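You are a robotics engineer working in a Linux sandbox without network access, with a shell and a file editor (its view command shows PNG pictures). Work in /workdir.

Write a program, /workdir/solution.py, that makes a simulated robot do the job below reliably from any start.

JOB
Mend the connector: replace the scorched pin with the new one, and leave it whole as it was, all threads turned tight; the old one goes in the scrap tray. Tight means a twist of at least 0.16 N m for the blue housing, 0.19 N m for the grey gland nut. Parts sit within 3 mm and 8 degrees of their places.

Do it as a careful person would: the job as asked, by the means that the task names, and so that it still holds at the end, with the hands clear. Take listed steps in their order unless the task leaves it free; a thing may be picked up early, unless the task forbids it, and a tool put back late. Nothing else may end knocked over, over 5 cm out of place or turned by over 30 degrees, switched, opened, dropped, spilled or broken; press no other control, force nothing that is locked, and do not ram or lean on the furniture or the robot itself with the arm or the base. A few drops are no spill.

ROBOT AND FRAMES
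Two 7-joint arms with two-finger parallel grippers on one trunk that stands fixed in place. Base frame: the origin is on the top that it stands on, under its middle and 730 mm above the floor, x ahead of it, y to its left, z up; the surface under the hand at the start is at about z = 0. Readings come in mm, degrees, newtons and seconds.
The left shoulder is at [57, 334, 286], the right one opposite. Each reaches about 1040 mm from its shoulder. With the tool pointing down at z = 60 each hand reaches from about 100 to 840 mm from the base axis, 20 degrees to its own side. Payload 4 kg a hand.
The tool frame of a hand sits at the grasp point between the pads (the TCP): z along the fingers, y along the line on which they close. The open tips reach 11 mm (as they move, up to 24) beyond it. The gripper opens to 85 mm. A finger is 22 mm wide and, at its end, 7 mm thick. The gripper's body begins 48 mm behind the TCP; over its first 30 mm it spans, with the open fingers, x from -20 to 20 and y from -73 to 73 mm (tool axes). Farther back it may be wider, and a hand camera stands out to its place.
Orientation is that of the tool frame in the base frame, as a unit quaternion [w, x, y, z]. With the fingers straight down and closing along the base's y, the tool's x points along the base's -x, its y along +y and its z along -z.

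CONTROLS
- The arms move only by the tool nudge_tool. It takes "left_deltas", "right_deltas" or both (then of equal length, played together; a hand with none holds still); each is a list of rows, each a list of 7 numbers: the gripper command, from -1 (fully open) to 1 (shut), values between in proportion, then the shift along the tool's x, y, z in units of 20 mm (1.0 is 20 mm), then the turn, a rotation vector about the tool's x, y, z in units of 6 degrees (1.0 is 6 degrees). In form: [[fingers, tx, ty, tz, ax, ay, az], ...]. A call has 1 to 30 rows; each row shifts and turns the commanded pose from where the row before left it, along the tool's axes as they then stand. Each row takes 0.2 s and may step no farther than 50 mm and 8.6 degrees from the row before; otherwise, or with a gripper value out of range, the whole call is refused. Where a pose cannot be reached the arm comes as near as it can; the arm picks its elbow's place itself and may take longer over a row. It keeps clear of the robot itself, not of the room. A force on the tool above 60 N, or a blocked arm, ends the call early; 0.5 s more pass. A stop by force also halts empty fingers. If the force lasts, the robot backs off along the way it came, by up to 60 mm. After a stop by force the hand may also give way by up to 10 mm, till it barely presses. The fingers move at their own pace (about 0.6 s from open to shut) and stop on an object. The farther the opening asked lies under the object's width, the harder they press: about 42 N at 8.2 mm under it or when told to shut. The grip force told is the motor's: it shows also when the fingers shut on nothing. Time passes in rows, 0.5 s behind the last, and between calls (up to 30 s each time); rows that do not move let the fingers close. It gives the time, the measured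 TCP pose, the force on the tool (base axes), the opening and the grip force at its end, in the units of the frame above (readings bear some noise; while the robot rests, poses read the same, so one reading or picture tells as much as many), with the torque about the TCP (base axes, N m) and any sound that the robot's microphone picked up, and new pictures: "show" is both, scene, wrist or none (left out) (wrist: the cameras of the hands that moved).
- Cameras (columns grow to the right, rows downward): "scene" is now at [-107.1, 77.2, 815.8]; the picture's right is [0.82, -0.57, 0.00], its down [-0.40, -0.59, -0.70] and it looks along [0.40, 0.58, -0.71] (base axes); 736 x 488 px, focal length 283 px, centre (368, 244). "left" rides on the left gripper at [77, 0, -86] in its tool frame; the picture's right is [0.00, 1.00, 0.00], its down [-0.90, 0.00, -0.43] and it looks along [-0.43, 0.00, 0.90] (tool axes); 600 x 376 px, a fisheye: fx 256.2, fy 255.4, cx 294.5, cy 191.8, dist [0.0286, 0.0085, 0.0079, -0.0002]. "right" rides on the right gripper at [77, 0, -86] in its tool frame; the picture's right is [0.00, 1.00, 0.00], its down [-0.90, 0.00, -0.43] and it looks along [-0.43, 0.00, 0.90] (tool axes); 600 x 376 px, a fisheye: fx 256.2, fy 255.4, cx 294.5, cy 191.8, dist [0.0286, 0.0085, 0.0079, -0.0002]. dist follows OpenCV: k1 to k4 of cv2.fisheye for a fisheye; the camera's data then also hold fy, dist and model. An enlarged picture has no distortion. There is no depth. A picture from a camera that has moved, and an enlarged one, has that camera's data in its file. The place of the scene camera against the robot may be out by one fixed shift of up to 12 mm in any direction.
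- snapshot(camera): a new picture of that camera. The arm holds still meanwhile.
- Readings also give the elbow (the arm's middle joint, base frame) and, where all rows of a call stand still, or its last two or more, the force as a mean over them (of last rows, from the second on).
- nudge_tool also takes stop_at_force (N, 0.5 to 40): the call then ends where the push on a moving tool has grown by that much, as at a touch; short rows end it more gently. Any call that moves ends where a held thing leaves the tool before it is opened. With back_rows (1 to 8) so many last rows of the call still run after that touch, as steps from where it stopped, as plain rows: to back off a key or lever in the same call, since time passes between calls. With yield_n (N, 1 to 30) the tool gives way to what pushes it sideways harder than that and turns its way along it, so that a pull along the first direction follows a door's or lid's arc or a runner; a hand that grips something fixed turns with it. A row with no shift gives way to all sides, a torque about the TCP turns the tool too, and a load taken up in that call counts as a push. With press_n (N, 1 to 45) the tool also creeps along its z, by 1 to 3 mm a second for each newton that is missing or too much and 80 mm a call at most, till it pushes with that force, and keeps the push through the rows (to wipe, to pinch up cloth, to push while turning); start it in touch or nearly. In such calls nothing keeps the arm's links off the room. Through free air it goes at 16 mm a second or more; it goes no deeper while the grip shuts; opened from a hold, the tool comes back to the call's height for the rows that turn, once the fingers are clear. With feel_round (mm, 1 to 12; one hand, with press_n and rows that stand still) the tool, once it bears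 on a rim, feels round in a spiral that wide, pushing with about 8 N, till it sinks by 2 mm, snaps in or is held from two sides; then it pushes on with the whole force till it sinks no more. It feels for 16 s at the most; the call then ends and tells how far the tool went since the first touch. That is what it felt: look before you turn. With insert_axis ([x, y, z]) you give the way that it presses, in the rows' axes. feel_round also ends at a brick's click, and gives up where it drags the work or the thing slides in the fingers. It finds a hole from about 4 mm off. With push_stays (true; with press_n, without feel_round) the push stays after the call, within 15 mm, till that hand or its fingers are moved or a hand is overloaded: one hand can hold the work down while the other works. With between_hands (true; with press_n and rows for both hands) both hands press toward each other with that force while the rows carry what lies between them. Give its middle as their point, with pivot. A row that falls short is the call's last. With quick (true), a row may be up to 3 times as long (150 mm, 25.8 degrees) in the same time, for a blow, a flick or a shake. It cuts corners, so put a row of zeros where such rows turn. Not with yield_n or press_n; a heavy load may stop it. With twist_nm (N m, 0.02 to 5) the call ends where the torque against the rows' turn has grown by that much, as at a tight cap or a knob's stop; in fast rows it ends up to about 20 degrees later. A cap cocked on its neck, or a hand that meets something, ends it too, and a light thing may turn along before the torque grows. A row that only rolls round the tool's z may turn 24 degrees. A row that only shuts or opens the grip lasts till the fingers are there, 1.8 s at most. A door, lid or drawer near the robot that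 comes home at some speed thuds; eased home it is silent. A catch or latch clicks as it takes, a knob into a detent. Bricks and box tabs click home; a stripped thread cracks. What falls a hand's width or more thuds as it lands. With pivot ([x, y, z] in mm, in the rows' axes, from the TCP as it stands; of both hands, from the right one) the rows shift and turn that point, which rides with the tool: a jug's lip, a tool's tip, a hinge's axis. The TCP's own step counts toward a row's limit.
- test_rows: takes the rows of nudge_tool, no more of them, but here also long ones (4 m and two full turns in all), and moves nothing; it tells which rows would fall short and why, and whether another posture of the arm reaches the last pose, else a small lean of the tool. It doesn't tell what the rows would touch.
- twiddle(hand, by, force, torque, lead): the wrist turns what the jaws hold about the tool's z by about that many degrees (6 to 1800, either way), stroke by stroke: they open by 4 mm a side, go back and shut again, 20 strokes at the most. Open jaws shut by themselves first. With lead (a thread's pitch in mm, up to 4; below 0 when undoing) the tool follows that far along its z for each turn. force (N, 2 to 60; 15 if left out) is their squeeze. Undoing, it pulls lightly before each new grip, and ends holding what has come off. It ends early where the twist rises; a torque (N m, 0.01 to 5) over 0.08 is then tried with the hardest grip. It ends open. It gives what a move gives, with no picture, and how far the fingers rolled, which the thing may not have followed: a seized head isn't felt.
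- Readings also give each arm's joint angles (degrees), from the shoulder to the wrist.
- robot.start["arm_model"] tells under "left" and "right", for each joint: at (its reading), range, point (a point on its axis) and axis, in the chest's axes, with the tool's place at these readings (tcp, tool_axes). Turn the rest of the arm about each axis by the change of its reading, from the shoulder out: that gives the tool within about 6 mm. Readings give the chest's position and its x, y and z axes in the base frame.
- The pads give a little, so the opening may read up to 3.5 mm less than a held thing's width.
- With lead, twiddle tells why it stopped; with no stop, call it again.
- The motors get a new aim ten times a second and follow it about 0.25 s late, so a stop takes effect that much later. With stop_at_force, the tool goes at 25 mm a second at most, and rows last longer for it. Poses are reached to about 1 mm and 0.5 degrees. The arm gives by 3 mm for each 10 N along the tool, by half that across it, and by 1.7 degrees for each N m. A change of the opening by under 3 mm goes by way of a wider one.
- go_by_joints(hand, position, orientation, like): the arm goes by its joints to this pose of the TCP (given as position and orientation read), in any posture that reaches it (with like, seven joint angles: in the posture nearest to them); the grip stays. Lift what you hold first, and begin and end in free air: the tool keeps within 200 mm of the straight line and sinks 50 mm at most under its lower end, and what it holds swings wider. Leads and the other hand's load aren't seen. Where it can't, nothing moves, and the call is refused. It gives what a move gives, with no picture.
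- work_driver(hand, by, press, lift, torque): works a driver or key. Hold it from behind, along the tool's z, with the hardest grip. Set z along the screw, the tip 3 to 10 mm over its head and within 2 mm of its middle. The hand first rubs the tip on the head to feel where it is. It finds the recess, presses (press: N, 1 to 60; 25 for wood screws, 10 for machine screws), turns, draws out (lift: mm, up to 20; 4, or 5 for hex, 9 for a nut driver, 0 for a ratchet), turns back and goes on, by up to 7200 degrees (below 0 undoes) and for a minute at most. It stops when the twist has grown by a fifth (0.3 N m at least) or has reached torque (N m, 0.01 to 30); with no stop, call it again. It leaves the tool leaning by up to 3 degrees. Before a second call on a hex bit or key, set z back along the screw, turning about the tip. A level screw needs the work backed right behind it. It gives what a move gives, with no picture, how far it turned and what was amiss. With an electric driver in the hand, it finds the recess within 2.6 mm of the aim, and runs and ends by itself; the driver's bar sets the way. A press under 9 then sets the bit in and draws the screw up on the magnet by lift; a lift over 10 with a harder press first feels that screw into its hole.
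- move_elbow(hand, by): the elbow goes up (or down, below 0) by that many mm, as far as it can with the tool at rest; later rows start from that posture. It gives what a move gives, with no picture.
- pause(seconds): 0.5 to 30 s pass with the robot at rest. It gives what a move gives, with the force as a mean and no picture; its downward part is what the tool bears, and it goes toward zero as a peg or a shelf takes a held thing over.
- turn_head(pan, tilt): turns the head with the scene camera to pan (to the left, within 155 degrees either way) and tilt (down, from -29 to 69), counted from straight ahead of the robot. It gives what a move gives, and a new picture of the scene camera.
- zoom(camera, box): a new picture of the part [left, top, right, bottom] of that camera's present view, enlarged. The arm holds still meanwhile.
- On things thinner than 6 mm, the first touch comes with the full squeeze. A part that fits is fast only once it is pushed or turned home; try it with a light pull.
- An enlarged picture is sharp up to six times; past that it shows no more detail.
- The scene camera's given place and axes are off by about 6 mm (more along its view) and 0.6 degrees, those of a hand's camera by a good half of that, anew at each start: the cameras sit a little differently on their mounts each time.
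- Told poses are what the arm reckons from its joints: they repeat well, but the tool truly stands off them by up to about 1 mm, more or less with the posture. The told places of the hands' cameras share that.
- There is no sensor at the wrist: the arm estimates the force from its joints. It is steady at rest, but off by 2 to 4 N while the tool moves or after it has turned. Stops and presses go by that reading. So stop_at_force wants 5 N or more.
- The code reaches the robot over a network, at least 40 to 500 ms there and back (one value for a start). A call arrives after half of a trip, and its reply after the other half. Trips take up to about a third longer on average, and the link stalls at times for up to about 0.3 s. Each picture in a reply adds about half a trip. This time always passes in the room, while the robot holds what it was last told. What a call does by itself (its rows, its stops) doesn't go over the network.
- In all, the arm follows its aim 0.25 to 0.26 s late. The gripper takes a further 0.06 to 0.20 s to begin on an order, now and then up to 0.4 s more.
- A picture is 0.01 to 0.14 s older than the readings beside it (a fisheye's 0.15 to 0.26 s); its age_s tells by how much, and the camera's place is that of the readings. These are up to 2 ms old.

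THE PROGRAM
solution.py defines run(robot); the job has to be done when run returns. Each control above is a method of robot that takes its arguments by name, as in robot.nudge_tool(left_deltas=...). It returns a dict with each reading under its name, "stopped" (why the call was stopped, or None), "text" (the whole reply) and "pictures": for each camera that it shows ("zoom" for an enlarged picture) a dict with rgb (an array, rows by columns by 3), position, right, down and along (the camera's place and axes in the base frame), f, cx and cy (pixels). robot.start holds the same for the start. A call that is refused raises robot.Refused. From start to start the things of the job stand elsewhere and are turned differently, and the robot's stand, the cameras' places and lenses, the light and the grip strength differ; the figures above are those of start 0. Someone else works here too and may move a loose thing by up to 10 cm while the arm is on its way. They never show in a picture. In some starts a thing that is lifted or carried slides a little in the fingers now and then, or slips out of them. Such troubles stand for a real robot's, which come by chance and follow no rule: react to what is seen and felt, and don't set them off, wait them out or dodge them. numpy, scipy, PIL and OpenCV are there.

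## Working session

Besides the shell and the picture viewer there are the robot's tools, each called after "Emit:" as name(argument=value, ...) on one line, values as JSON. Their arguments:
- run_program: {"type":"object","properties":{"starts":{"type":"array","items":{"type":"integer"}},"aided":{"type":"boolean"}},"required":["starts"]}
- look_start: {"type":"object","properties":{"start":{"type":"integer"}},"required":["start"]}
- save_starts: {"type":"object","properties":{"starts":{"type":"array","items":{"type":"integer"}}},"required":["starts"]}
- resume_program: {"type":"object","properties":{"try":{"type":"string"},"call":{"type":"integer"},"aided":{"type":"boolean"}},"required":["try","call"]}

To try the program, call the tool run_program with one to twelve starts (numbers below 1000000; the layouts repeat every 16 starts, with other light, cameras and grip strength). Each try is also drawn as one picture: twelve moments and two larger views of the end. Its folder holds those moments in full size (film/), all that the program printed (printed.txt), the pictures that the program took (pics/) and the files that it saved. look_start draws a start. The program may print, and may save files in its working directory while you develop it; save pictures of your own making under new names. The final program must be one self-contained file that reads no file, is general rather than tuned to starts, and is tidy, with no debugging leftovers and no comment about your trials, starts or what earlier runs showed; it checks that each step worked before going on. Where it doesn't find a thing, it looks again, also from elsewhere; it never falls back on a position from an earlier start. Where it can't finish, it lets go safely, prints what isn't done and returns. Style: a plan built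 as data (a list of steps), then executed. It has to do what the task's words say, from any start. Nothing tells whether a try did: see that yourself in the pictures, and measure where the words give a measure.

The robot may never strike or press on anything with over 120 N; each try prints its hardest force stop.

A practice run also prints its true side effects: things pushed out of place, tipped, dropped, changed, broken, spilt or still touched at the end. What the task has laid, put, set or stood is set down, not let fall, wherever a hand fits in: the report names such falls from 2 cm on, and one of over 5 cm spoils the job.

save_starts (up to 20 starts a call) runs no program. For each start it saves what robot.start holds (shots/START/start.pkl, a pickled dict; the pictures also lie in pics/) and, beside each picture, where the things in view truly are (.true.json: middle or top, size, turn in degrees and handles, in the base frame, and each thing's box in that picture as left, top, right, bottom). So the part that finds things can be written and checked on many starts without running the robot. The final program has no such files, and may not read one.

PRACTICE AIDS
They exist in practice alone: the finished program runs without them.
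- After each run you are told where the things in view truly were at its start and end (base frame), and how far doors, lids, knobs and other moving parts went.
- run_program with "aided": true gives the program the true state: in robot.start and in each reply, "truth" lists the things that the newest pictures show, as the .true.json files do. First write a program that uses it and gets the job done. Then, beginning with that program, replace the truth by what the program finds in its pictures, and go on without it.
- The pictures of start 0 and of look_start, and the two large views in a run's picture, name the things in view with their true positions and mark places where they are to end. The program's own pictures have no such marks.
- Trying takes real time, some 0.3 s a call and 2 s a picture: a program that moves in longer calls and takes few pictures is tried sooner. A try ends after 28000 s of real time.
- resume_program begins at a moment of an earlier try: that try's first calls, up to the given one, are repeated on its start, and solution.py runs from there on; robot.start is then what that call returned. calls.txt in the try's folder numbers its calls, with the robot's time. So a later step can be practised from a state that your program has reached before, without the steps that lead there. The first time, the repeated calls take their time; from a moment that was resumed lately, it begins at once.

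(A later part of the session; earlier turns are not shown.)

```bash
cd /workdir && cat src/e_job.py
```

```text
# ---------------------------------------------------------------- the job

BOARD_LEVEL = 10.       # the board's top, as a first guess
LEAD, THREAD = 3., 6.   # the housing's thread: its pitch and its length
FULL_THREAD = 360 * THREAD / LEAD
STROKE = 260.           # of the wrist when screwing
LEAN = -25.             # of the hand when it lays a part down, away from the shoulder
PITCHES = -25., 68.     # the hand's limits when it stands a part up
CLEARANCE = 15.         # between what travels and what it passes over
SLIDE = 22.             # how far a carried part may slide down before it leaves the fingers
UPRIGHT = 7.            # the greatest lean of a part that counts as standing
ATTEMPTS = 10


@dataclass
class Part:
    name: str
    shape: Shape
    grip: float             # the TCP's height over the foot when it is held
    width: float            # at the grip
    opening: float          # of the fingers round it
    seat: np.ndarray        # its foot in the connector, from the board under the connector's middle
    depth: float            # how far it rises from its seat before it is free
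    under: str = None       # the part that goes in before it
    lying: float = 90.      # its lean when it has fallen over
    pose: Pose = None       # where it was seen last
    held: Pose = None       # in the tool frame, while it is held
    facing: float = None    # its yaw before it was first taken out
    seated: bool = True     # it sits in the connector
    cocked: bool = False    # it sits on its thread, but not straight
    lost: bool = False      # it has to be looked for
    blocked: bool = False   # something keeps it out of the connector
    misses: int = 0         # failed tries at gripping it where it has fallen

    @property
    def grid(self):
        return float(np.clip(self.shape.radius / 10, 1.2, 2.5))

    @property
    def over(self):
        """The TCP's height over the foot at which the open fingers are clear of the part."""
        return self.shape.height + 12 + finger_reach(self.opening)

    @property
    def is_pin(self):
        return self.shape.radius < 10

    @property
    def middle(self):
        return self.shape.middle(self.pose)

    @property
    def stands(self):
        return self.pose.lean <= UPRIGHT

    @property
    def pitch(self):
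        """The hand's pitch at which the held part stands upright."""
        return float(np.degrees(np.arctan2(self.held.axis[0], -self.held.axis[2])))

    def lowest(self, pose):
        return pose.outer(self.shape.skin())[:, 2].min()

    def resting(self, axes, point):
        """Its pose with those axes, its middle over the point and its lowest edge level with it."""
        pose = Pose(point - axes[:, 2] * self.shape.height / 2, axes)
        return pose.shifted(UP * (point[2] - self.lowest(pose)))

    def fallen(self, way, point):
        """Its pose when it lies on the point, its top end toward that heading."""
        return self.resting(turn(UP * way) @ turn([0, self.lying, 0]), point)


GOOD_PINS = ANY_PIN.moved(PIN_PLACES[1] + UP * 22) + ANY_PIN.moved(PIN_PLACES[2] + UP * 22)
BASE = SHROUD + GOOD_PINS + EMPTY_HOLE


class Job:
    def __init__(self, robot):
        self.robot, self.hand = robot, None
        self.housing = Part('housing', HOUSING, 52, 54.5, 72, UP * 56, 56 + THREAD, 'liner')
        self.liner = Part('liner', LINER, 29, 41.7, 62, UP * 73, 22, 'keeper')
        self.keeper = Part('keeper', KEEPER, 43, 10, 24, UP * 68, 16, 'new pin', lying=126)
        self.old_pin = Part('scorched pin', OLD_PIN, 72, 8.8, 22, PIN_PLACES[0] + UP * 22, 42, lying=86)
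        self.new_pin = Part('new pin', NEW_PIN, 72, 8.8, 22, PIN_PLACES[0] + UP * 22, 42, lying=86, seated=False)
        self.parts = {part.name: part for part in (self.housing, self.liner, self.keeper, self.old_pin, self.new_pin)}
        self.base = self.tray = self.block = self.floor = None
        self.views, self.thread_left = [], 0.
        self.snags = np.zeros((0, 3))   # points that the fingers keep off: edges on the board, and what they have met

    # ------------------------------------------------------------ what stands where

    @property
    def board(self):
        return self.base.at[2]

    @property
    def load(self):
        return next((part for part in self.parts.values() if part.held), None)

    def seat(self, part):
        return self.base @ Pose(part.seat)

    def set_base(self, base):
        """Moves the connector, as it is known, with all that sits in it."""
        for part in self.parts.values():
            if part.seated:
                part.pose = base @ (self.base.inverse() @ part.pose if part.pose else Pose(part.seat))
        self.base = base

    def loose_solids(self, but=None):
        return [(part.shape, self.hand.tool @ part.held if part.held else part.pose)
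                for part in self.parts.values() if part.pose and not part.lost and part is not but]

    def solids(self, but=None):
        """The shapes and poses of all known things, but for that part."""
        fixed = [(PLATE + BASE, self.base), (TRAY, self.tray), (BLOCK, self.block)]
        return [(shape, pose) for shape, pose in fixed if pose] + self.loose_solids(but)

    def skin(self, but=None):
        return np.vstack([pose.outer(shape.skin()) for shape, pose in self.solids(but)])

    def room_for_hand(self, skin, at, yaw, pitch, width):
        """The margin, up to 12 mm, that the hand has there from those points."""
        points = Pose(at, tool_axes(yaw, pitch)).inner(skin)
        return next((margin for margin in (12, 8, 4, 1) if not hand_contains(points, width, margin).any()), 0)

    def best_yaw(self, part, pose):
        """The hand's yaw for gripping the part in that pose: clear of the neighbours, with a free view."""
        easy = usual = self.hand.easy_yaw
        if part.width < 20:
            usual = nearest_angle(self.base.yaw + 180, easy, 120 if part is self.keeper else 360)
            usual = usual if abs(usual - easy) < 140 else nearest_angle(usual, easy, 180)
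        if apart(pose.at, self.base.at) < 20:
            return usual
        skin, at = self.skin(part), pose.at + UP * part.grip

        def merit(yaw):
            eye = (Pose(at + UP * 30, tool_axes(yaw)) @ self.hand.bracket).at
            sight = pose.at + np.linspace(.15, .8, 12)[:, None] * (eye - pose.at)
            hidden = np.linalg.norm(skin[:, None] - sight, axis=-1).min() < part.shape.radius
            room = self.room_for_hand(np.vstack([skin, self.snags]), at, yaw, 0, part.opening)
            return room - 3 * hidden - abs(yaw - usual) / 90

        return max([usual, *(easy + np.arange(-120, 121, 15))], key=merit)

    def free_spots(self, part, wish):
        """Bare places on the board near the connector, the best first, if possible with that much room all round."""
        points, room = self.floor
        gaps = np.min([np.linalg.norm((points - pose.at)[:, :2], axis=1) - shape.radius
                       for shape, pose in self.solids(part)[1:]], axis=0)
        fits = ((np.minimum(room, gaps) > max(part.shape.radius + 8, 28))
                & (np.linalg.norm((points - self.block.at)[:, :2], axis=1) > 130)
                & (np.linalg.norm((points - self.base.at)[:, :2], axis=1) > 100))
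        if not fits.any():
            raise Trouble(f'there is no room on the board for the {part.name}')
        cramped = np.maximum(wish - room, 0) + np.maximum(part.shape.radius + 40 - gaps, 0)
        cost, spots = np.linalg.norm(points - self.base.at, axis=1) + 5 * cramped, []
        while fits.any():
            spots.append(points[fits][cost[fits].argmin()])
            fits &= np.linalg.norm(points - spots[-1], axis=1) > 25
        return spots

    # ------------------------------------------------------------ moving about

    def hang(self, pitch):
        """How far the hand and its load reach below the TCP."""
        points = hand_corners(self.hand.asked_width if not self.load else self.load.width)
        if self.load:
            points = np.vstack([points, self.load.held.outer(self.load.shape.skin())])
        return -(points @ tool_axes(0, pitch)[2]).min()

    def safe_level(self, start, end, pitch):
        """The TCP's height that clears all things along the way."""
        skin = self.skin(self.load)
        way = start[:2] + np.linspace(0, 1, 12)[:, None] * (end - start)[:2]
        near = np.linalg.norm(skin[:, None, :2] - way, axis=-1).min(1) < 60 + 2 * max(abs(pitch), abs(self.hand.pitch))
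        top = skin[near, 2].max(initial=self.board + 35)
        return top + CLEARANCE + SLIDE * bool(self.load) + max(self.hang(lean) for lean in (self.hand.pitch, 0, pitch))

    def fly_over(self, at, yaw, pitch=0.):
        """Goes up, across and down to that pose, or to the safe level over it."""
        hand = self.hand
        level = self.safe_level(hand.aim.at, at, pitch)
        pace = 18. if self.load else 28.
        if hand.aim.at[2] < level - 2:
            hand.move(at_height(hand.aim.at, level), pace=pace)
        if abs(hand.pitch) > 25 and abs(yaw - hand.yaw) > 25:
            hand.move(pitch=0)
        if abs(pitch) > 25 and abs(yaw - hand.yaw) > 25:
            hand.move(yaw=yaw)
        at = at_height(at, max(at[2], level))
        if np.linalg.norm(at - hand.aim.at) > 2 or np.hypot(yaw - hand.yaw, pitch - hand.pitch) > 1:
            hand.move(at, yaw, pitch, pace)

    def lower(self, at, pace=5.):
        """Goes straight to a point close by, where nothing should be met."""
        hand = self.hand
        for _ in range(2):
            if np.linalg.norm(at - hand.aim.at) > 1 and not hand.feel(at - hand.aim.at, pace, 10.):
                tips = [[0, side * (hand.width / 2 + 4), finger_reach(hand.width) - 2] for side in (-1, 1)]
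                self.snags = np.vstack([self.snags, hand.tool.outer(tips)])
                hand.move(hand.aim.at + UP * 10)
                raise Trouble('something is in the way of the hand')

    def rise(self):
        """Lifts the hand straight up, above all that may stand on the board."""
        hand = self.hand
        level = self.board + 190 + self.hang(hand.pitch)
        if hand.aim.at[2] < level - 2:
            hand.feel(UP * (level - hand.aim.at[2]), 5., 15.)

    def overview(self, point, yaw):
        """Puts the camera high over the point, with the fingers out of its way."""
        self.rise()
        self.fly_over(at_height(point, self.hand.aim.at[2]), yaw)
        if not self.load and self.hand.asked_width < 85:
            self.hand.fingers(85)

    # ------------------------------------------------------------ looking

    def remeasure(self, part, rise=.4):
        """Looks at the part where it is thought to be; tells whether it is there."""
        threaded = part.seated and part is self.housing
        view = self.hand.look(part.middle, part.shape.radius + 28)
        if part.seated and not threaded and not self.refit_base(view):
            return False
        guesses = [self.seat(part).shifted(UP * rise) for rise in (0, 3, 6)] if threaded else [part.pose]
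        others, spin, rise = self.solids(part), 3. * (part is self.keeper), 3. if threaded else rise
        guesses += [found.pose for guess in guesses for found in scan(view, part.shape, guess, 6, part.grid, others)]
        straight, leaning = (best_fit(fit([view], part.shape, guess, [3, 3, rise, play, play, spin], 3., others)
                                      for guess in guesses) for play in (1.5 * (part is self.liner), 4.))
        leans = leaning.quality > straight.quality + .15
        pose, quality = leaning if leans else straight
        if quality < (.62 if part.is_pin else .52) or pose.lean > UPRIGHT:
            return False
        part.cocked = threaded and leans
        if threaded and not leans:
            self.set_base(self.base.shifted(at_height(pose.at - self.base.at, 0)))
        part.pose = upright(pose.at, pose.yaw)
        return True

    def refit_base(self, view):
        """Measures the open connector anew; tells whether it is still about where it was."""
        others = self.solids()[1:]
        found = fit([view], BASE, self.base, [1.5, 1.5, .1, 0, 0, 1.5], 2.5, others)
        if found.quality > .6:
            self.set_base(Pose(at_height(found.pose.at, self.board), found.pose.axes))
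        return found.quality > .6

    def keeper_is_bare(self, view):
        """Whether the keeper's red plate shows, which the liner should hide."""
        plate = self.keeper.pose.outer([17 * heading(angle) + UP * 5 for angle in range(0, 360, 10)])
        plate = plate[view.sees(plate, [(HOUSING, self.housing.pose)])]
        return len(plate) > 3 and redness(view.colours(plate[None])).mean() > .2

    def find_base(self):
        """Looks for the open connector round where it stood."""
        for yaw in self.hand.easy_yaw + np.array([0, 90, -90]):
            self.overview(self.base.at + UP * 56, yaw)
            shape = sum((part.shape.moved(self.base.inner(part.pose.at))
                         for part in self.parts.values() if part.seated), BASE)
            ranked = scan(self.hand.look(self.base.at + UP * 56, 140), shape, self.base, 120, 2.)
            if not ranked:
                continue
            view = self.hand.look(ranked[0].pose.at + UP * 64, 45)
            guesses = [upright(ranked[0].pose.at, self.base.yaw + turned) for turned in range(-48, 49, 8)]
            best = best_fit(fit([view], shape, guess, [4, 4, .1, 0, 0, 5], 4.) for guess in guesses)
            if best.quality > .6:
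                self.set_base(Pose(at_height(best.pose.at, self.board), best.pose.axes))
                return
        raise Trouble('the connector is not to be seen')

    def rests(self, part, point, radius):
        """Groups of poses that a lost part may have come to, each pose with a radius to search."""
        spins = [turn(UP * spin) for spin in range(0, 120, 15 if part is self.keeper else 120)]
        seats = [self.seat(part).at] + [self.block.at + 2 * UP] * (part is self.new_pin)
        seats = [seat for seat in seats if apart(seat, point) < radius]
        yield [(Pose(seat + UP * rise, axes), 6) for seat in seats for rise in range(0, 45, 6) for axes in spins]
        yield [(part.resting(axes, point), radius) for axes in spins]
        for lean, shares, step in ((20, (.3, .8), 45), (45, (-.5, .2), 20)):
            yield [(part.resting(turn(lean * heading(way)) @ axes, seat + UP * part.depth * share), 16)
                   for seat in seats for way in range(0, 360, step) for share in shares for axes in spins[::2]]
        yield [(part.fallen(way, seat + UP * part.depth), 50) for seat in seats for way in range(0, 360, 10)]
        for floor in (point, at_height(point, 0)):
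            yield [(part.fallen(way, floor), radius) for way in range(0, 360, 10)]

    def twins(self, part):
        """Points along the other pins, if the part is a pin."""
        pins = [self.base @ Pose(place + UP * 22) for place in PIN_PLACES[1:]]
< truncated lines 292-580 >
... 1, 0), (0, -1, 0)):
            view = self.check_hold(0 if spot else 45)
            if not spot:
                if not self.refit_base(view):
                    self.find_base()
                    raise Trouble('the connector was not where it had been')
                if part is self.housing and self.keeper_is_bare(view):
                    part.blocked = True
                    raise Trouble('the liner is no longer in its place')
                goal = self.seat(part).shifted(thread + nudge)
            at, yaw, pitch = self.stance(part, goal.at, yaw)
            hand.move(at_height(at, max(at[2] + depth + 4, hand.aim.at[2])), yaw, pitch, 8)
            halts = [depth + 4, 5] if depth and part.width > 20 else [depth + 4]
            for halt in halts:
                if not hand.feel(UP * (at[2] + halt - hand.aim.at[2]), 4., 9.):
                    break
                hand.settle(part.held.at, goal.at, 2. if spot else .45)
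            else:
                hand.feel(-UP * (halts[-1] + 6), 2.5)
            self.check_hold()
            high = part.pose.at[2] - goal.at[2] - 4.2 * (abs(pitch) > 12)
            off = 0. if spot else apart(part.pose.at, self.seat(part).at)
            if high < 1.8 and off < 2.5 and (part is not self.housing or high + off < 2.4):
                break
            hand.move(self.stance(part, at_height(part.pose.at, goal.at[2] + depth + 10), yaw)[0], pace=6)
            if spot:
                self.floor[1][np.linalg.norm(self.floor[0] - spot.at, axis=1) < 50] = 0
                raise Trouble('the place on the board is taken')
        else:
            part.blocked = True
            raise Trouble(f'the {part.name} does not go in')
        part.pose = upright(part.pose.at, part.pose.yaw)
        self.let_go()
        part.seated = not spot
        if not self.remeasure(part, 2.) or part.pose.at[2] > goal.at[2] + 2:
            part.lost = True
            raise Trouble(f'the {part.name} does not sit where it was put')

    def let_go(self):
        hand, part = self.hand, self.load
        hand.fingers(part.opening)
        part.held = None
        hand.move(hand.aim.at - hand.aim.axis * (part.over - part.grip), pace=12)

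    # ------------------------------------------------------------ the steps

    def find_connector(self):
        """Finds the connector from afar, then goes round it to calibrate the hand's camera on it."""
        foot = BOARD_LEVEL + self.housing.seat[2]
        sightings = [] if self.hand else [View(picture) for picture in self.robot.start['pictures'].values()]
        pans = [0, 50, -50, 100, -100]
        while True:
            guess, quality = best_fit(found for view in sightings for found in blue_housings(view, foot))
            if quality > .33:
                break
            if not pans:
                raise Trouble('the connector is not to be seen')
            sightings = [View(self.robot.turn_head(pan=pans.pop(0), tilt=45)['pictures']['scene'])]
        hand = self.hand = self.hand or Hand(self.robot, 'left' if guess.at[1] > 0 else 'right')
        hand.fingers(85)
        hand.move(at_height(guess.at, max(hand.aim.at[2], foot + 240)), pitch=0)
        hand.note_posture()
        hand.move(guess.at + UP * 200, hand.easy_yaw + 135)
        guess, quality = best_fit(scan(hand.snapshot(), HOUSING, guess, 140, 2.5))
        if quality < .35:
            raise Trouble('the connector is not where it seemed to be')
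        close, self.views = [], []
        for turned, pitch in ((135, 0), (45, 0), (45, 22), (-45, 22), (-45, 0), (-135, 0)):
            yaw = hand.easy_yaw + turned
            hand.move(guess.at + UP * 125 + heading(yaw) * pitch * .8, yaw, pitch)
            close.append(hand.look(guess.at + UP * 55, 55))
            if not pitch:
                self.views.append(hand.snapshot())
        hand.mount, pose, quality = calibrate(close, HOUSING, guess)
        if quality < .7:
            hand.mount = None
            raise Trouble('the views of the connector do not agree')
        for view in self.views:
            view.correct(hand.mount)
        self.set_base(upright(pose.at - self.housing.seat, hand.easy_yaw + 180))

    def survey(self):
        """Finds the tray, the new pin and the bare part of the board."""
        hand, views = self.hand, self.views
        if not views:
            for turned in (-135, -45, 45, 135):
                self.fly_over(self.base.at + UP * 230, hand.easy_yaw + turned)
                views.append(hand.snapshot())
        self.views = []
        self.floor = points, room = bare_board(views, self.base.at)
        self.snags = points[room < 4] + UP * PLATE.height
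        trays = [(apart(tray.at, view.camera.at), tray) for view in views
                 for tray in [find_tray(view, self.base.at, 320)] if tray]
        if not trays:
            raise Trouble('the scrap tray is not to be seen')
        self.tray = min(trays, key=lambda entry: entry[0])[1]
        stocked, others = NEW_PIN + BLOCK.moved(-2 * UP), [(HOUSING, self.housing.pose)]
        middle = upright(self.base.at + 2 * UP)
        guesses = [found.pose for view in views for found in scan(view, stocked, middle, 240, 1.3, others)[:6]]

        def agreement(pose):
            fits = ranking(scan(view, stocked, pose, 1.3, 1.3, others) for view in views)
            return sum(found.quality for found in fits[:3])

        for guess in sorted(guesses, key=agreement, reverse=True):
            if np.linalg.norm(points - guess.at, axis=1).min() > 20:
                continue
            self.block, self.new_pin.pose = guess.shifted(-2 * UP), guess
            self.fly_over(guess.at + UP * 150, hand.easy_yaw)
            if self.remeasure(self.new_pin):
                self.block = self.new_pin.pose.shifted(-2 * UP)
                return
        self.block = self.new_pin.pose = None
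        raise Trouble('the new pin is not to be seen')

    def park(self, name):
        part = self.parts[name]
        if part.lost:
            self.search(part)
        if part.held or not part.stands or apart(part.pose.at, self.base.at) < 95:
            self.take(part)
            self.put(part, upright(self.free_spots(part, 95 if part is self.housing else 40)[0]))

    def tell_pins(self):
        """Finds how the pins stand, and which of them is the scorched one."""
        self.fly_over(self.base.at + UP * 135, self.hand.easy_yaw)
        self.hand.fingers(self.liner.opening)
        view = self.hand.look(self.base.at + UP * 75, 42)
        shape = SHROUD + GOOD_PINS + ANY_PIN.moved(self.old_pin.seat) + KEEPER.moved(self.keeper.seat)
        best = best_fit(fit([view], shape, upright(self.base.at, yaw), [2, 2, .1, 0, 0, 6]) for yaw in range(0, 120, 8))
        if best.quality < .6:
            self.find_base()
            raise Trouble('the pins are not to be seen')
        cap = np.array([2.7 * heading(angle) + UP * 84 for angle in range(0, 360, 30)])
        shine = [np.median(view.colours(best.pose.outer(place + cap)[None])[0, :, :2].sum(-1)) for place in PIN_PLACES]
        if min(shine) > .65 * np.median(shine):
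            self.hand.easy_yaw += 25
            raise Trouble('no pin looks scorched')
        self.set_base(upright(at_height(best.pose.at, self.board), best.pose.yaw + 120 * int(np.argmin(shine))))

    def look_at_tray(self):
        for turned in (35, -35, 0):
            self.fly_over(self.tray.at + UP * 160, self.hand.easy_yaw + turned, LEAN)
            tray = find_tray(self.hand.snapshot(), self.tray.at, 200)
            if tray:
                self.tray = tray
                return
        raise Trouble('the scrap tray is not to be seen')

    def scrap(self, name):
        """Lays the pin down flat in the tray."""
        hand, pin = self.hand, self.parts[name]
        if not pin.seated and not pin.held and apart(pin.middle, self.tray.at) < 70 and self.lies_in_tray(pin):
            return
        self.take(pin)
        self.look_at_tray()
        self.check_hold()
        yaws = sorted(hand.easy_yaw + np.arange(-90, 91, 7.5),
                      key=lambda yaw: abs(nearest_angle(yaw - self.tray.yaw, 0, 180)) + abs(yaw - hand.easy_yaw) / 2)
        floor = self.tray.at + UP * TRAY_FLOOR
        yaw = next((yaw for margin in (12, 4) for yaw in yaws if self.can_lay(pin, floor, yaw, LEAN, margin)), None)
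        if yaw is None:
            raise Trouble('there is no way to lay the pin in the tray')
        self.lay(pin, floor, yaw, LEAN)
        if not self.lies_in_tray(pin):
            raise Trouble('the scorched pin is not in the tray')

    def lies_in_tray(self, pin):
        self.look_at_tray()
        view, floor = self.hand.look(self.tray.at, 75), self.tray.at + UP * TRAY_FLOOR
        guesses = [pin.fallen(way, floor) for way in range(0, 360, 8)]
        pose, quality = best_fit(ranking(scan(view, pin.shape, guess, 40, 2.) for guess in guesses))
        pin.lost = quality < .45 or (np.abs(self.tray.inner(pin.shape.middle(pose))[:2]) > TRAY_SIZE / 2 - 5).any()
        if not pin.lost:
            pin.pose = pose
        return not pin.lost

    def install(self, name):
        """Puts the part into the connector; if it has not gone in, the part under it is seen to first."""
        part = self.parts[name]
        if part.under:
            if part.blocked:
                self.park(name)
                self.parts[part.under].lost, part.blocked = True, False
            self.install(part.under)
        if part.lost:
            self.search(part)
        if not self.is_in(part):
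            self.take(part)
            self.put(part)
        if not self.is_in(part):
            raise Trouble(f'the {part.name} does not sit straight')

    def is_in(self, part):
        """Whether the part sits straight in the connector; the housing, at least on the start of its thread."""
        high = part.pose.at[2] - self.seat(part).at[2] - THREAD * (part is self.housing)
        return part.seated and not part.held and not part.cocked and high < 2

    def surround(self, height, opening):
        """Brings the open fingers round the connector, that high over the housing's foot."""
        hand, housing = self.hand, self.housing
        self.hover(housing, hand.easy_yaw + STROKE / 2)
        at = housing.pose.at + UP * height
        hand.fingers(opening)
        hand.move(at_height(at, hand.aim.at[2]))
        self.lower(at)
        hand.settle(np.zeros(3), at, .6)

    def twist_tight(self, squeeze, torque, lead):
        """Turns on with a light squeeze, so that the holder stays; tells whether the twist has been reached."""
        hand, housing = self.hand, self.housing
        for force in (squeeze, squeeze, squeeze, squeeze, 2 * squeeze, 3 * squeeze):
            hand.twiddle(by=40, force=force, torque=torque, lead=lead)
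            if hand.stopped:
                break
        tight = 'torque' in (hand.stopped or '')
        hand.fingers(housing.opening)
        self.hover(housing, hand.yaw)
        return tight

    def tighten_housing(self):
        hand, housing = self.hand, self.housing
        self.install(housing.name)
        self.surround(housing.grip, housing.opening)
        while self.thread_left > 90:
            angle = (self.thread_left - 70) / np.ceil((self.thread_left - 70) / STROKE)
            hand.fingers(0)
            self.thread_left = self.thread_left - angle if hand.twist(angle, LEAD) else 0.
            self.wind(hand.easy_yaw + STROKE / 2)
        housing.pose = self.seat(housing)
        tight = self.twist_tight(8, .3, LEAD)
        if housing.cocked or housing.pose.at[2] > self.seat(housing).at[2] + 3:
            self.take(housing)
            raise Trouble('the housing has not gone home on its thread')
        if not tight:
            raise Trouble('the twist does not rise')

    def tighten_nut(self):
        self.surround(self.housing.shape.height + 6, 52)
        if not self.twist_tight(13, .3, 2):
            raise Trouble('the twist does not rise')

    def stand_clear(self):
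        self.hand.move(at_height(self.hand.aim.at, self.board + 280))

    # ------------------------------------------------------------ after trouble

    def recover(self):
        """Takes note of a lost load, and lifts an empty hand out of the work."""
        if not self.hand or not self.base:
            return
        hand = self.hand
        try:
            self.check_grip()
        except Trouble as trouble:
            print(f'  {trouble}')
        if not self.load:
            hand.resync()
            hand.feel(UP * max(self.safe_level(hand.aim.at, hand.aim.at, hand.pitch) - hand.aim.at[2], 5), 5., 15.)
        if hand.cramped and not (self.load and self.load.seated):
            hand.feel(UP * max(self.board + 300 - hand.aim.at[2], 5), 10., 15.)
            hand.relax(self.base.at + UP * 300)

    def give_up(self):
        """Sets down what is held, and stands clear."""
        part = self.load
        if part and not part.seated and not part.is_pin:
            try:
                self.put(part, upright(self.free_spots(part, 40)[0]))
            except (Trouble, self.robot.Refused):
                self.recover()
        if self.load:
            self.hand.feel(-UP * (self.hand.aim.at[2] - self.board), 4.)
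            self.let_go()
        if self.base:
            self.stand_clear()


PLAN = [
    ('find the connector', Job.find_connector),
    ('find the tray, the new pin and room to work', Job.survey),
    ('unscrew the housing and set it aside', Job.park, 'housing'),
    ('set aside the liner with the cord clamp', Job.park, 'liner'),
    ('tell which pin is scorched', Job.tell_pins),
    ('set aside the pin keeper', Job.park, 'keeper'),
    ('lay the scorched pin in the scrap tray', Job.scrap, 'scorched pin'),
    ('put in the new pin', Job.install, 'new pin'),
    ('put back the pin keeper', Job.install, 'keeper'),
    ('put back the liner with the cord clamp', Job.install, 'liner'),
    ('put back the housing', Job.install, 'housing'),
    ('screw the housing tight', Job.tighten_housing),
    ('screw the gland nut tight', Job.tighten_nut),
    ('stand clear', Job.stand_clear),
]


def carry_out(job, title, action, *arguments):
    """Does one step of the plan, trying again after trouble; tells whether it is done."""
    for attempt in range(ATTEMPTS):
        try:
            if attempt:
                job.recover()
            action(job, *arguments)
            return True
        except (Trouble, job.robot.Refused, ValueError) as trouble:
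            print(f'{title}: {trouble}')
    return False


def run(robot):
    job = Job(robot)
    for number, step in enumerate(PLAN):
        if not carry_out(job, *step):
            carry_out(job, 'let go', Job.give_up)
            print('Not done: ' + '; '.join(title for title, *_ in PLAN[number:-1]))
            return
    print('The connector is mended and the scorched pin lies in the scrap tray.')
```

```bash
cd /workdir && sed -n 288,590p src/e_job.py
```

```text
    def twins(self, part):
        """Points along the other pins, if the part is a pin."""
        pins = [self.base @ Pose(place + UP * 22) for place in PIN_PLACES[1:]]
        points = [pose.outer(UP * z) for pose in pins for z in (46, 53, 60)]
        if part is self.new_pin:
            points += [self.old_pin.pose.outer(UP * z) for z in range(0, 63, 4)]
        return np.array(points)[:None if part.is_pin else 0]

    def sight(self, part, point, radius, others):
        """The best fit of the part from where the hand stands, and the enlarged picture of it."""
        wide, best = self.hand.look(point + UP * 30, radius + 30), (Fit(None, 0.), None)
        from_afar = BRASS_PIN if part is self.new_pin else part.shape
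        for guesses in self.rests(part, point, radius):
            for pose in suspects(wide, from_afar, guesses, others, self.twins(part)):
                view = self.hand.look(part.shape.middle(pose), 55)
                for reach in (4., 2.):
                    pose, quality = fit([view], part.shape, pose, [3, 3, 5, 3, 3, 6], reach, others)
                if quality > best[0].quality and part.lowest(pose) > self.board - 16:
                    best = Fit(pose, quality), view
                if best[0].quality > .8:
                    return best
        return best

    def search(self, part):
        """Looks for a part that is not where it was, and makes sure of it from a second side."""
        hand, point = self.hand, at_height(part.middle, self.board)
        part.lost = True
        others = [(BASE, self.base), (BLOCK, self.block), *self.loose_solids(part)]
        for radius, first, second in ((125, 0, 80), (125, 120, 40), (210, -120, -40), (210, -60, -130)):
            self.overview(point, hand.easy_yaw + first)
            (pose, quality), view = self.sight(part, point, radius, others)
            if quality > .55:
                self.overview(part.shape.middle(pose), hand.easy_yaw + second)
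                views = [view, hand.look(part.shape.middle(pose), 65)]
                pose, quality = triangulate(views, part.shape, pose, part.grid, others)
                if quality > .62:
                    break
        else:
            raise Trouble(f'the {part.name} is not to be seen')
        seat = self.seat(part).at
        yaw = nearest_angle(pose.yaw, part.pose.yaw, 120) if part is self.keeper else part.pose.yaw
        part.pose, part.lost = pose if pose.lean > UPRIGHT else upright(pose.at, yaw), False
        part.seated = part.stands and apart(pose.at, seat) < 6 and pose.at[2] > seat[2] - 6
        if part is self.new_pin and part.stands and pose.at[2] < self.board + 6:
            self.block = part.pose.shifted(-2 * UP)

    def check_grip(self):
        part = self.load
        if part and self.hand.width < part.width - 4:
            part.pose, part.held, part.lost = self.hand.tool @ part.held, None, True
            self.robot.pause(seconds=1.5)
            raise Trouble(f'the {part.name} slipped out of the fingers')

    def check_hold(self, below=0.):
        """Measures how the held part sits in the fingers; gives the picture, which shows that much more below it."""
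        self.check_grip()
        hand, part = self.hand, self.load
        middle = (hand.tool @ part.held).outer(UP * (part.shape.height * .4 - below / 2))
        view = hand.look(middle, part.shape.radius + 26 + below / 4)
        others, spread = self.solids(part), [3, .7, 4, .5, 4, 3. * (part is self.keeper)]
        for shifts in ([(0, 0)], product(np.arange(-3, SLIDE, 3), range(-10, 11, 5))):
            guesses = [view.tool @ Pose(UP * slide, turn([0, lean, 0])) @ part.held for slide, lean in shifts]
            best = best_fit(fit([view], part.shape, guess, spread, 3., others, view.tool.axes) for guess in guesses)
            if best.quality > .75:
                break
        if best.quality > .55:
            part.held = view.tool.inverse() @ best.pose
        else:
            hand.fingers(0)
            self.check_grip()
        part.pose = view.tool @ part.held
        return view

    # ------------------------------------------------------------ handling

    def hover(self, part, yaw=None):
        """Brings the open hand over the part and measures the part from there."""
        hand = self.hand
        for _ in range(4):
            if part.lost:
                self.search(part)
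            if not part.stands:
                raise Trouble(f'the {part.name} does not stand upright')
            before = part.pose
            self.fly_over(before.at + UP * part.over, self.best_yaw(part, before) if yaw is None else yaw)
            if abs(hand.asked_width - part.opening) > 1:
                hand.fingers(part.opening)
            if self.remeasure(part):
                if apart(part.pose.at, before.at) < 5:
                    return
            elif part.seated and apart(before.at, self.seat(part).at) < 8:
                part.lost = True
                self.find_base()
                part.lost = apart(part.pose.at, before.at) < 4
            else:
                part.lost = True
        raise Trouble(f'the {part.name} cannot be measured')

    def fallen_grips(self, part, pose, to_stand, margin=1):
        """Ways to grip a leaning or lying part: at a slant, so as to stand it up, or else from straight above."""
        hand, skin, reach = self.hand, self.skin(part), finger_reach(part.width) - 10
        heights, opening = [part.grip - reach], part.opening
        if not to_stand:
            heights, opening = part.shape.height * np.array([.45, .25, .85]), min(opening, 2 * part.width)
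            skin = skin[skin[:, 2] > self.board + PLATE.height]
        grips = []
        for height in heights:
            for side in sorted((1, -1), key=lambda side: -(side * pose.axis) @ heading(hand.easy_yaw)):
                yaw = nearest_angle(bearing(side * pose.axis), hand.easy_yaw)
                pitch = float(np.clip(side * pose.lean, LEAN, -LEAN)) * to_stand
                axes = tool_axes(yaw, pitch)
                at = pose.outer(UP * height) - axes[:, 2] * reach
                at[2] = max(at[2], part.lowest(pose) + 1 - (hand_corners(part.width) @ axes[2]).min())
                room = min(self.room_for_hand(skin, at + UP * rise, yaw, pitch, opening) for rise in range(0, 60, 10))
                can_stand = PITCHES[0] < pitch - side * pose.lean < PITCHES[1]
                if (room >= margin and (can_stand or not to_stand)
                        and hand.reaches((at + UP * 100, yaw, pitch), (at, yaw, pitch))):
                    grips.append((at, yaw, pitch, opening))
                    break
        return grips

    def grasp_fallen(self, part):
        """Grips a part that is not upright, in another way after each miss."""
        hand = self.hand
        grips = self.fallen_grips(part, part.pose, True) + self.fallen_grips(part, part.pose, False)
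        part.lost = True
        if not grips:
            raise Trouble(f'the {part.name} lies where the hand cannot get at it')
        at, yaw, pitch, opening = grips[part.misses % len(grips)]
        part.misses += 1
        hand.fingers(opening)
        self.fly_over(at + UP * 40, yaw, pitch)
        self.lower(at + UP * 8)
        hand.settle(np.zeros(3), at, .8)
        if not hand.feel(-UP * (13 if part.is_pin and part.pose.lean > 60 else 8), 2., 7.):
            hand.move(hand.tool.at + UP * .5)
        self.close_on(part)

    def grasp(self, part, yaw=None):
        hand = self.hand
        self.hover(part, yaw)
        at = part.pose.at + UP * part.grip
        hand.move(at_height(at, hand.aim.at[2]))
        self.lower(at)
        hand.settle(np.zeros(3), at, .6)
        self.close_on(part)

    def close_on(self, part):
        hand = self.hand
        hand.fingers(0)
        if abs(hand.width - part.width) > 4:
            hand.fingers(part.opening)
            hand.move(hand.aim.at + UP * 25)
            raise Trouble(f'the fingers did not close on the {part.name}')
        part.held, part.lost, part.misses = hand.tool.inverse() @ part.pose, False, 0
        part.held.at[1] = 0.
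        if part.facing is None:
            part.facing = part.pose.yaw

    def wind(self, yaw):
        """Lets go of the housing and turns the open hand round it to that yaw."""
        hand = self.hand
        if abs(hand.yaw - yaw) > 5:
            hand.fingers(self.housing.opening)
            hand.move(yaw=yaw)
            hand.settle(np.zeros(3), self.base.at, .6)

    def unscrew(self):
        """Undoes the held housing stroke by stroke, until a light pull finds it free."""
        hand, housing = self.hand, self.housing
        home = self.seat(housing).at[2]
        risen = housing.pose.at[2] - home
        risen = max(risen, THREAD) if self.thread_left >= FULL_THREAD else risen
        for _ in range(10):
            stroke, start = STROKE, hand.aim.at
            if risen > THREAD - .5:
                housing.held = hand.tool.inverse() @ upright(at_height(housing.pose.at, home + risen))
                self.thread_left = FULL_THREAD
                if hand.feel(UP * 8, .7, 7.):
                    return
                self.check_grip()
                hand.move(start, pace=2)
                stroke, risen = STROKE / 4, THREAD
            self.wind(hand.easy_yaw - STROKE / 2)
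            if hand.asked_width:
                hand.fingers(0)
            if not hand.twist(-stroke, LEAD):
                raise Trouble(hand.stopped or 'the arm fell short')
            risen += LEAD * stroke / 360
        raise Trouble('the housing does not come off its thread')

    def take(self, part):
        """Gets the part into the hand, so that it can be held upright, and lifts it free."""
        hand = self.hand
        if part.lost:
            self.search(part)
        screwed = part is self.housing and part.seated
        if not part.held and not part.stands:
            self.grasp_fallen(part)
        elif not part.held:
            self.grasp(part, hand.easy_yaw - STROKE / 2 if screwed else None)
        if screwed:
            self.unscrew()
        pose = hand.tool @ part.held
        free = self.board + 30 * (apart(pose.at, self.block.at) < 30)
        if apart(pose.at, self.base.at) < 30 and pose.at[2] > self.board + 15:
            free = self.seat(part).at[2] + part.depth
        rise = free + CLEARANCE - part.lowest(pose)
        if not hand.feel(UP * max(rise, 8), 5., 12.):
            self.check_grip()
            raise Trouble(f'the {part.name} is caught')
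        part.seated = False
        self.check_hold()
        if part is not self.old_pin and not PITCHES[0] - 4 < part.pitch < PITCHES[1] + 4:
            self.lay_aside(part)
            raise Trouble(f'the {part.name} had to be laid down for a better grip')

    def laying_arc(self, part, point, yaw, pitch):
        """The TCP's way that lays the part on the point; an upright pin is stood on its tip and swung down about it."""
        axes = tool_axes(yaw, pitch)
        axis, reach = axes @ part.held.axis, part.held.inner(UP * 17)[2]
        toward = heading(yaw) * np.sign(axis @ heading(yaw))
        tilt = np.arctan2(axis @ toward, axis[2])
        if part is not self.old_pin or tilt > np.radians(55):
            at = at_height(point - axes @ part.shape.middle(part.held), point[2] + self.hang(pitch))
            return [at + UP * rise for rise in np.linspace(3, -2, 4)]
        tip = point + UP * 1.5 - toward * part.shape.height / 2
        return [tip + reach * (toward * np.sin(angle) + UP * np.cos(angle)) - axes @ part.held.outer(UP * reach)
                for angle in np.linspace(tilt, np.radians(74), 14)]

    def can_lay(self, part, point, yaw, pitch, margin):
        """Whether the hand can lay the part there, that clear of all that is higher than the tray."""
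        skin, arc = self.skin(part), self.laying_arc(part, point, yaw, pitch)
        skin = skin[skin[:, 2] > point[2] + TRAY.height]
        stances = [(at, yaw, pitch) for at in (arc[0], arc[len(arc) // 2], arc[-1])]
        return (all(self.room_for_hand(skin, *stance, part.opening) >= margin for stance in stances)
                and self.hand.reaches(*stances))

    def lay(self, part, point, yaw, pitch):
        """Lays the held part down on the point."""
        hand, arc = self.hand, self.laying_arc(part, point, yaw, pitch)
        self.fly_over(arc[0] + UP * 30, yaw, pitch)
        self.check_grip()
        self.lower(arc[0] + UP * 3)
        hand.play([Pose(at, hand.aim.axes) for at in arc], stop_at_force=12.)
        part.pose = hand.tool @ part.held
        hand.fingers(part.opening)
        part.held, part.lost = None, True
        hand.move(hand.aim.at + UP * 30, pace=10)

    def lay_aside(self, part):
        """Lays a part that is held crosswise on the open board, pointing so that it can be stood up from there."""
        pitch = float(np.clip(part.pitch - np.sign(part.pitch) * part.lying, LEAN, -LEAN))
        turns = 0, 45, -45, 90, -90, 135, -135, 170, -170
        for margin, point, turned in product((12, 4), self.free_spots(part, 60), turns):
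            yaw = self.hand.easy_yaw + turned
            lying = part.resting(tool_axes(yaw, pitch) @ part.held.axes, point)
            if self.fallen_grips(part, lying, True, margin) and self.can_lay(part, point, yaw, pitch, margin):
                return self.lay(part, point, yaw, pitch)
        raise Trouble(f'there is no way to lay the {part.name} down')

    def stance(self, part, foot, yaw):
        """The hand's place, yaw and pitch that stand the part there; in the connector, turned as it was."""
        pitch = part.pitch * (abs(part.pitch) > .8)
        if part.name in ('keeper', 'liner') and apart(foot, self.base.at) < 20:
            facing = bearing(tool_axes(yaw, pitch) @ part.held.axes[:, 0])
            to_turn = (self.base.yaw if part is self.keeper else part.facing) - facing
            as_before = nearest_angle(yaw + to_turn, self.hand.easy_yaw)
            if abs(as_before - self.hand.easy_yaw) < 150 and abs(pitch) < 12:
                yaw = as_before
            elif part is self.keeper:
                yaw += nearest_angle(to_turn, 0, 120)
        return foot - tool_axes(yaw, pitch) @ part.held.at, yaw, pitch

    def slanted_yaw(self, part, foot):
        """The yaw with the most room at which the arm can stand a part there that it holds at a slant."""
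        hand, skin = self.hand, self.skin(part)
        stances = [self.stance(part, foot, hand.easy_yaw + turned) for turned in sorted(range(-165, 166, 15), key=abs)]
        for at, yaw, pitch in sorted(stances, key=lambda stance: -self.room_for_hand(skin, *stance, part.opening)):
            if hand.reaches((at + UP * 100, yaw, pitch), (at, yaw, pitch)):
                return yaw
        raise Trouble(f'the arm cannot stand the {part.name} up')

    def put(self, part, spot=None):
        """Sets the held part down on a spot of the board or, with none, into the connector."""
        hand = self.hand
        thread = UP * THREAD * (part is self.housing)
        goal = spot or self.seat(part).shifted(thread)
        depth = 0. if spot else part.depth - thread[2]
        yaw = self.best_yaw(part, goal) if abs(part.pitch) < 12 else self.slanted_yaw(part, goal.at)
        self.fly_over(*self.stance(part, goal.at + UP * (depth + CLEARANCE), yaw))
        for nudge in ((0, 0, 0), (0, 0, 0), (1, 0, 0), (-1, 0, 0), (0, 1, 0), (0, -1, 0)):
            view = self.check_hold(0 if spot else 45)
            if not spot:
                if not self.refit_base(view):
                    self.find_base()
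                    raise Trouble('the connector was not where it had been')
                if part is self.housing and self.keeper_is_bare(view):
                    part.blocked = True
                    raise Trouble('the liner is no longer in its place')
                goal = self.seat(part).shifted(thread + nudge)
            at, yaw, pitch = self.stance(part, goal.at, yaw)
```

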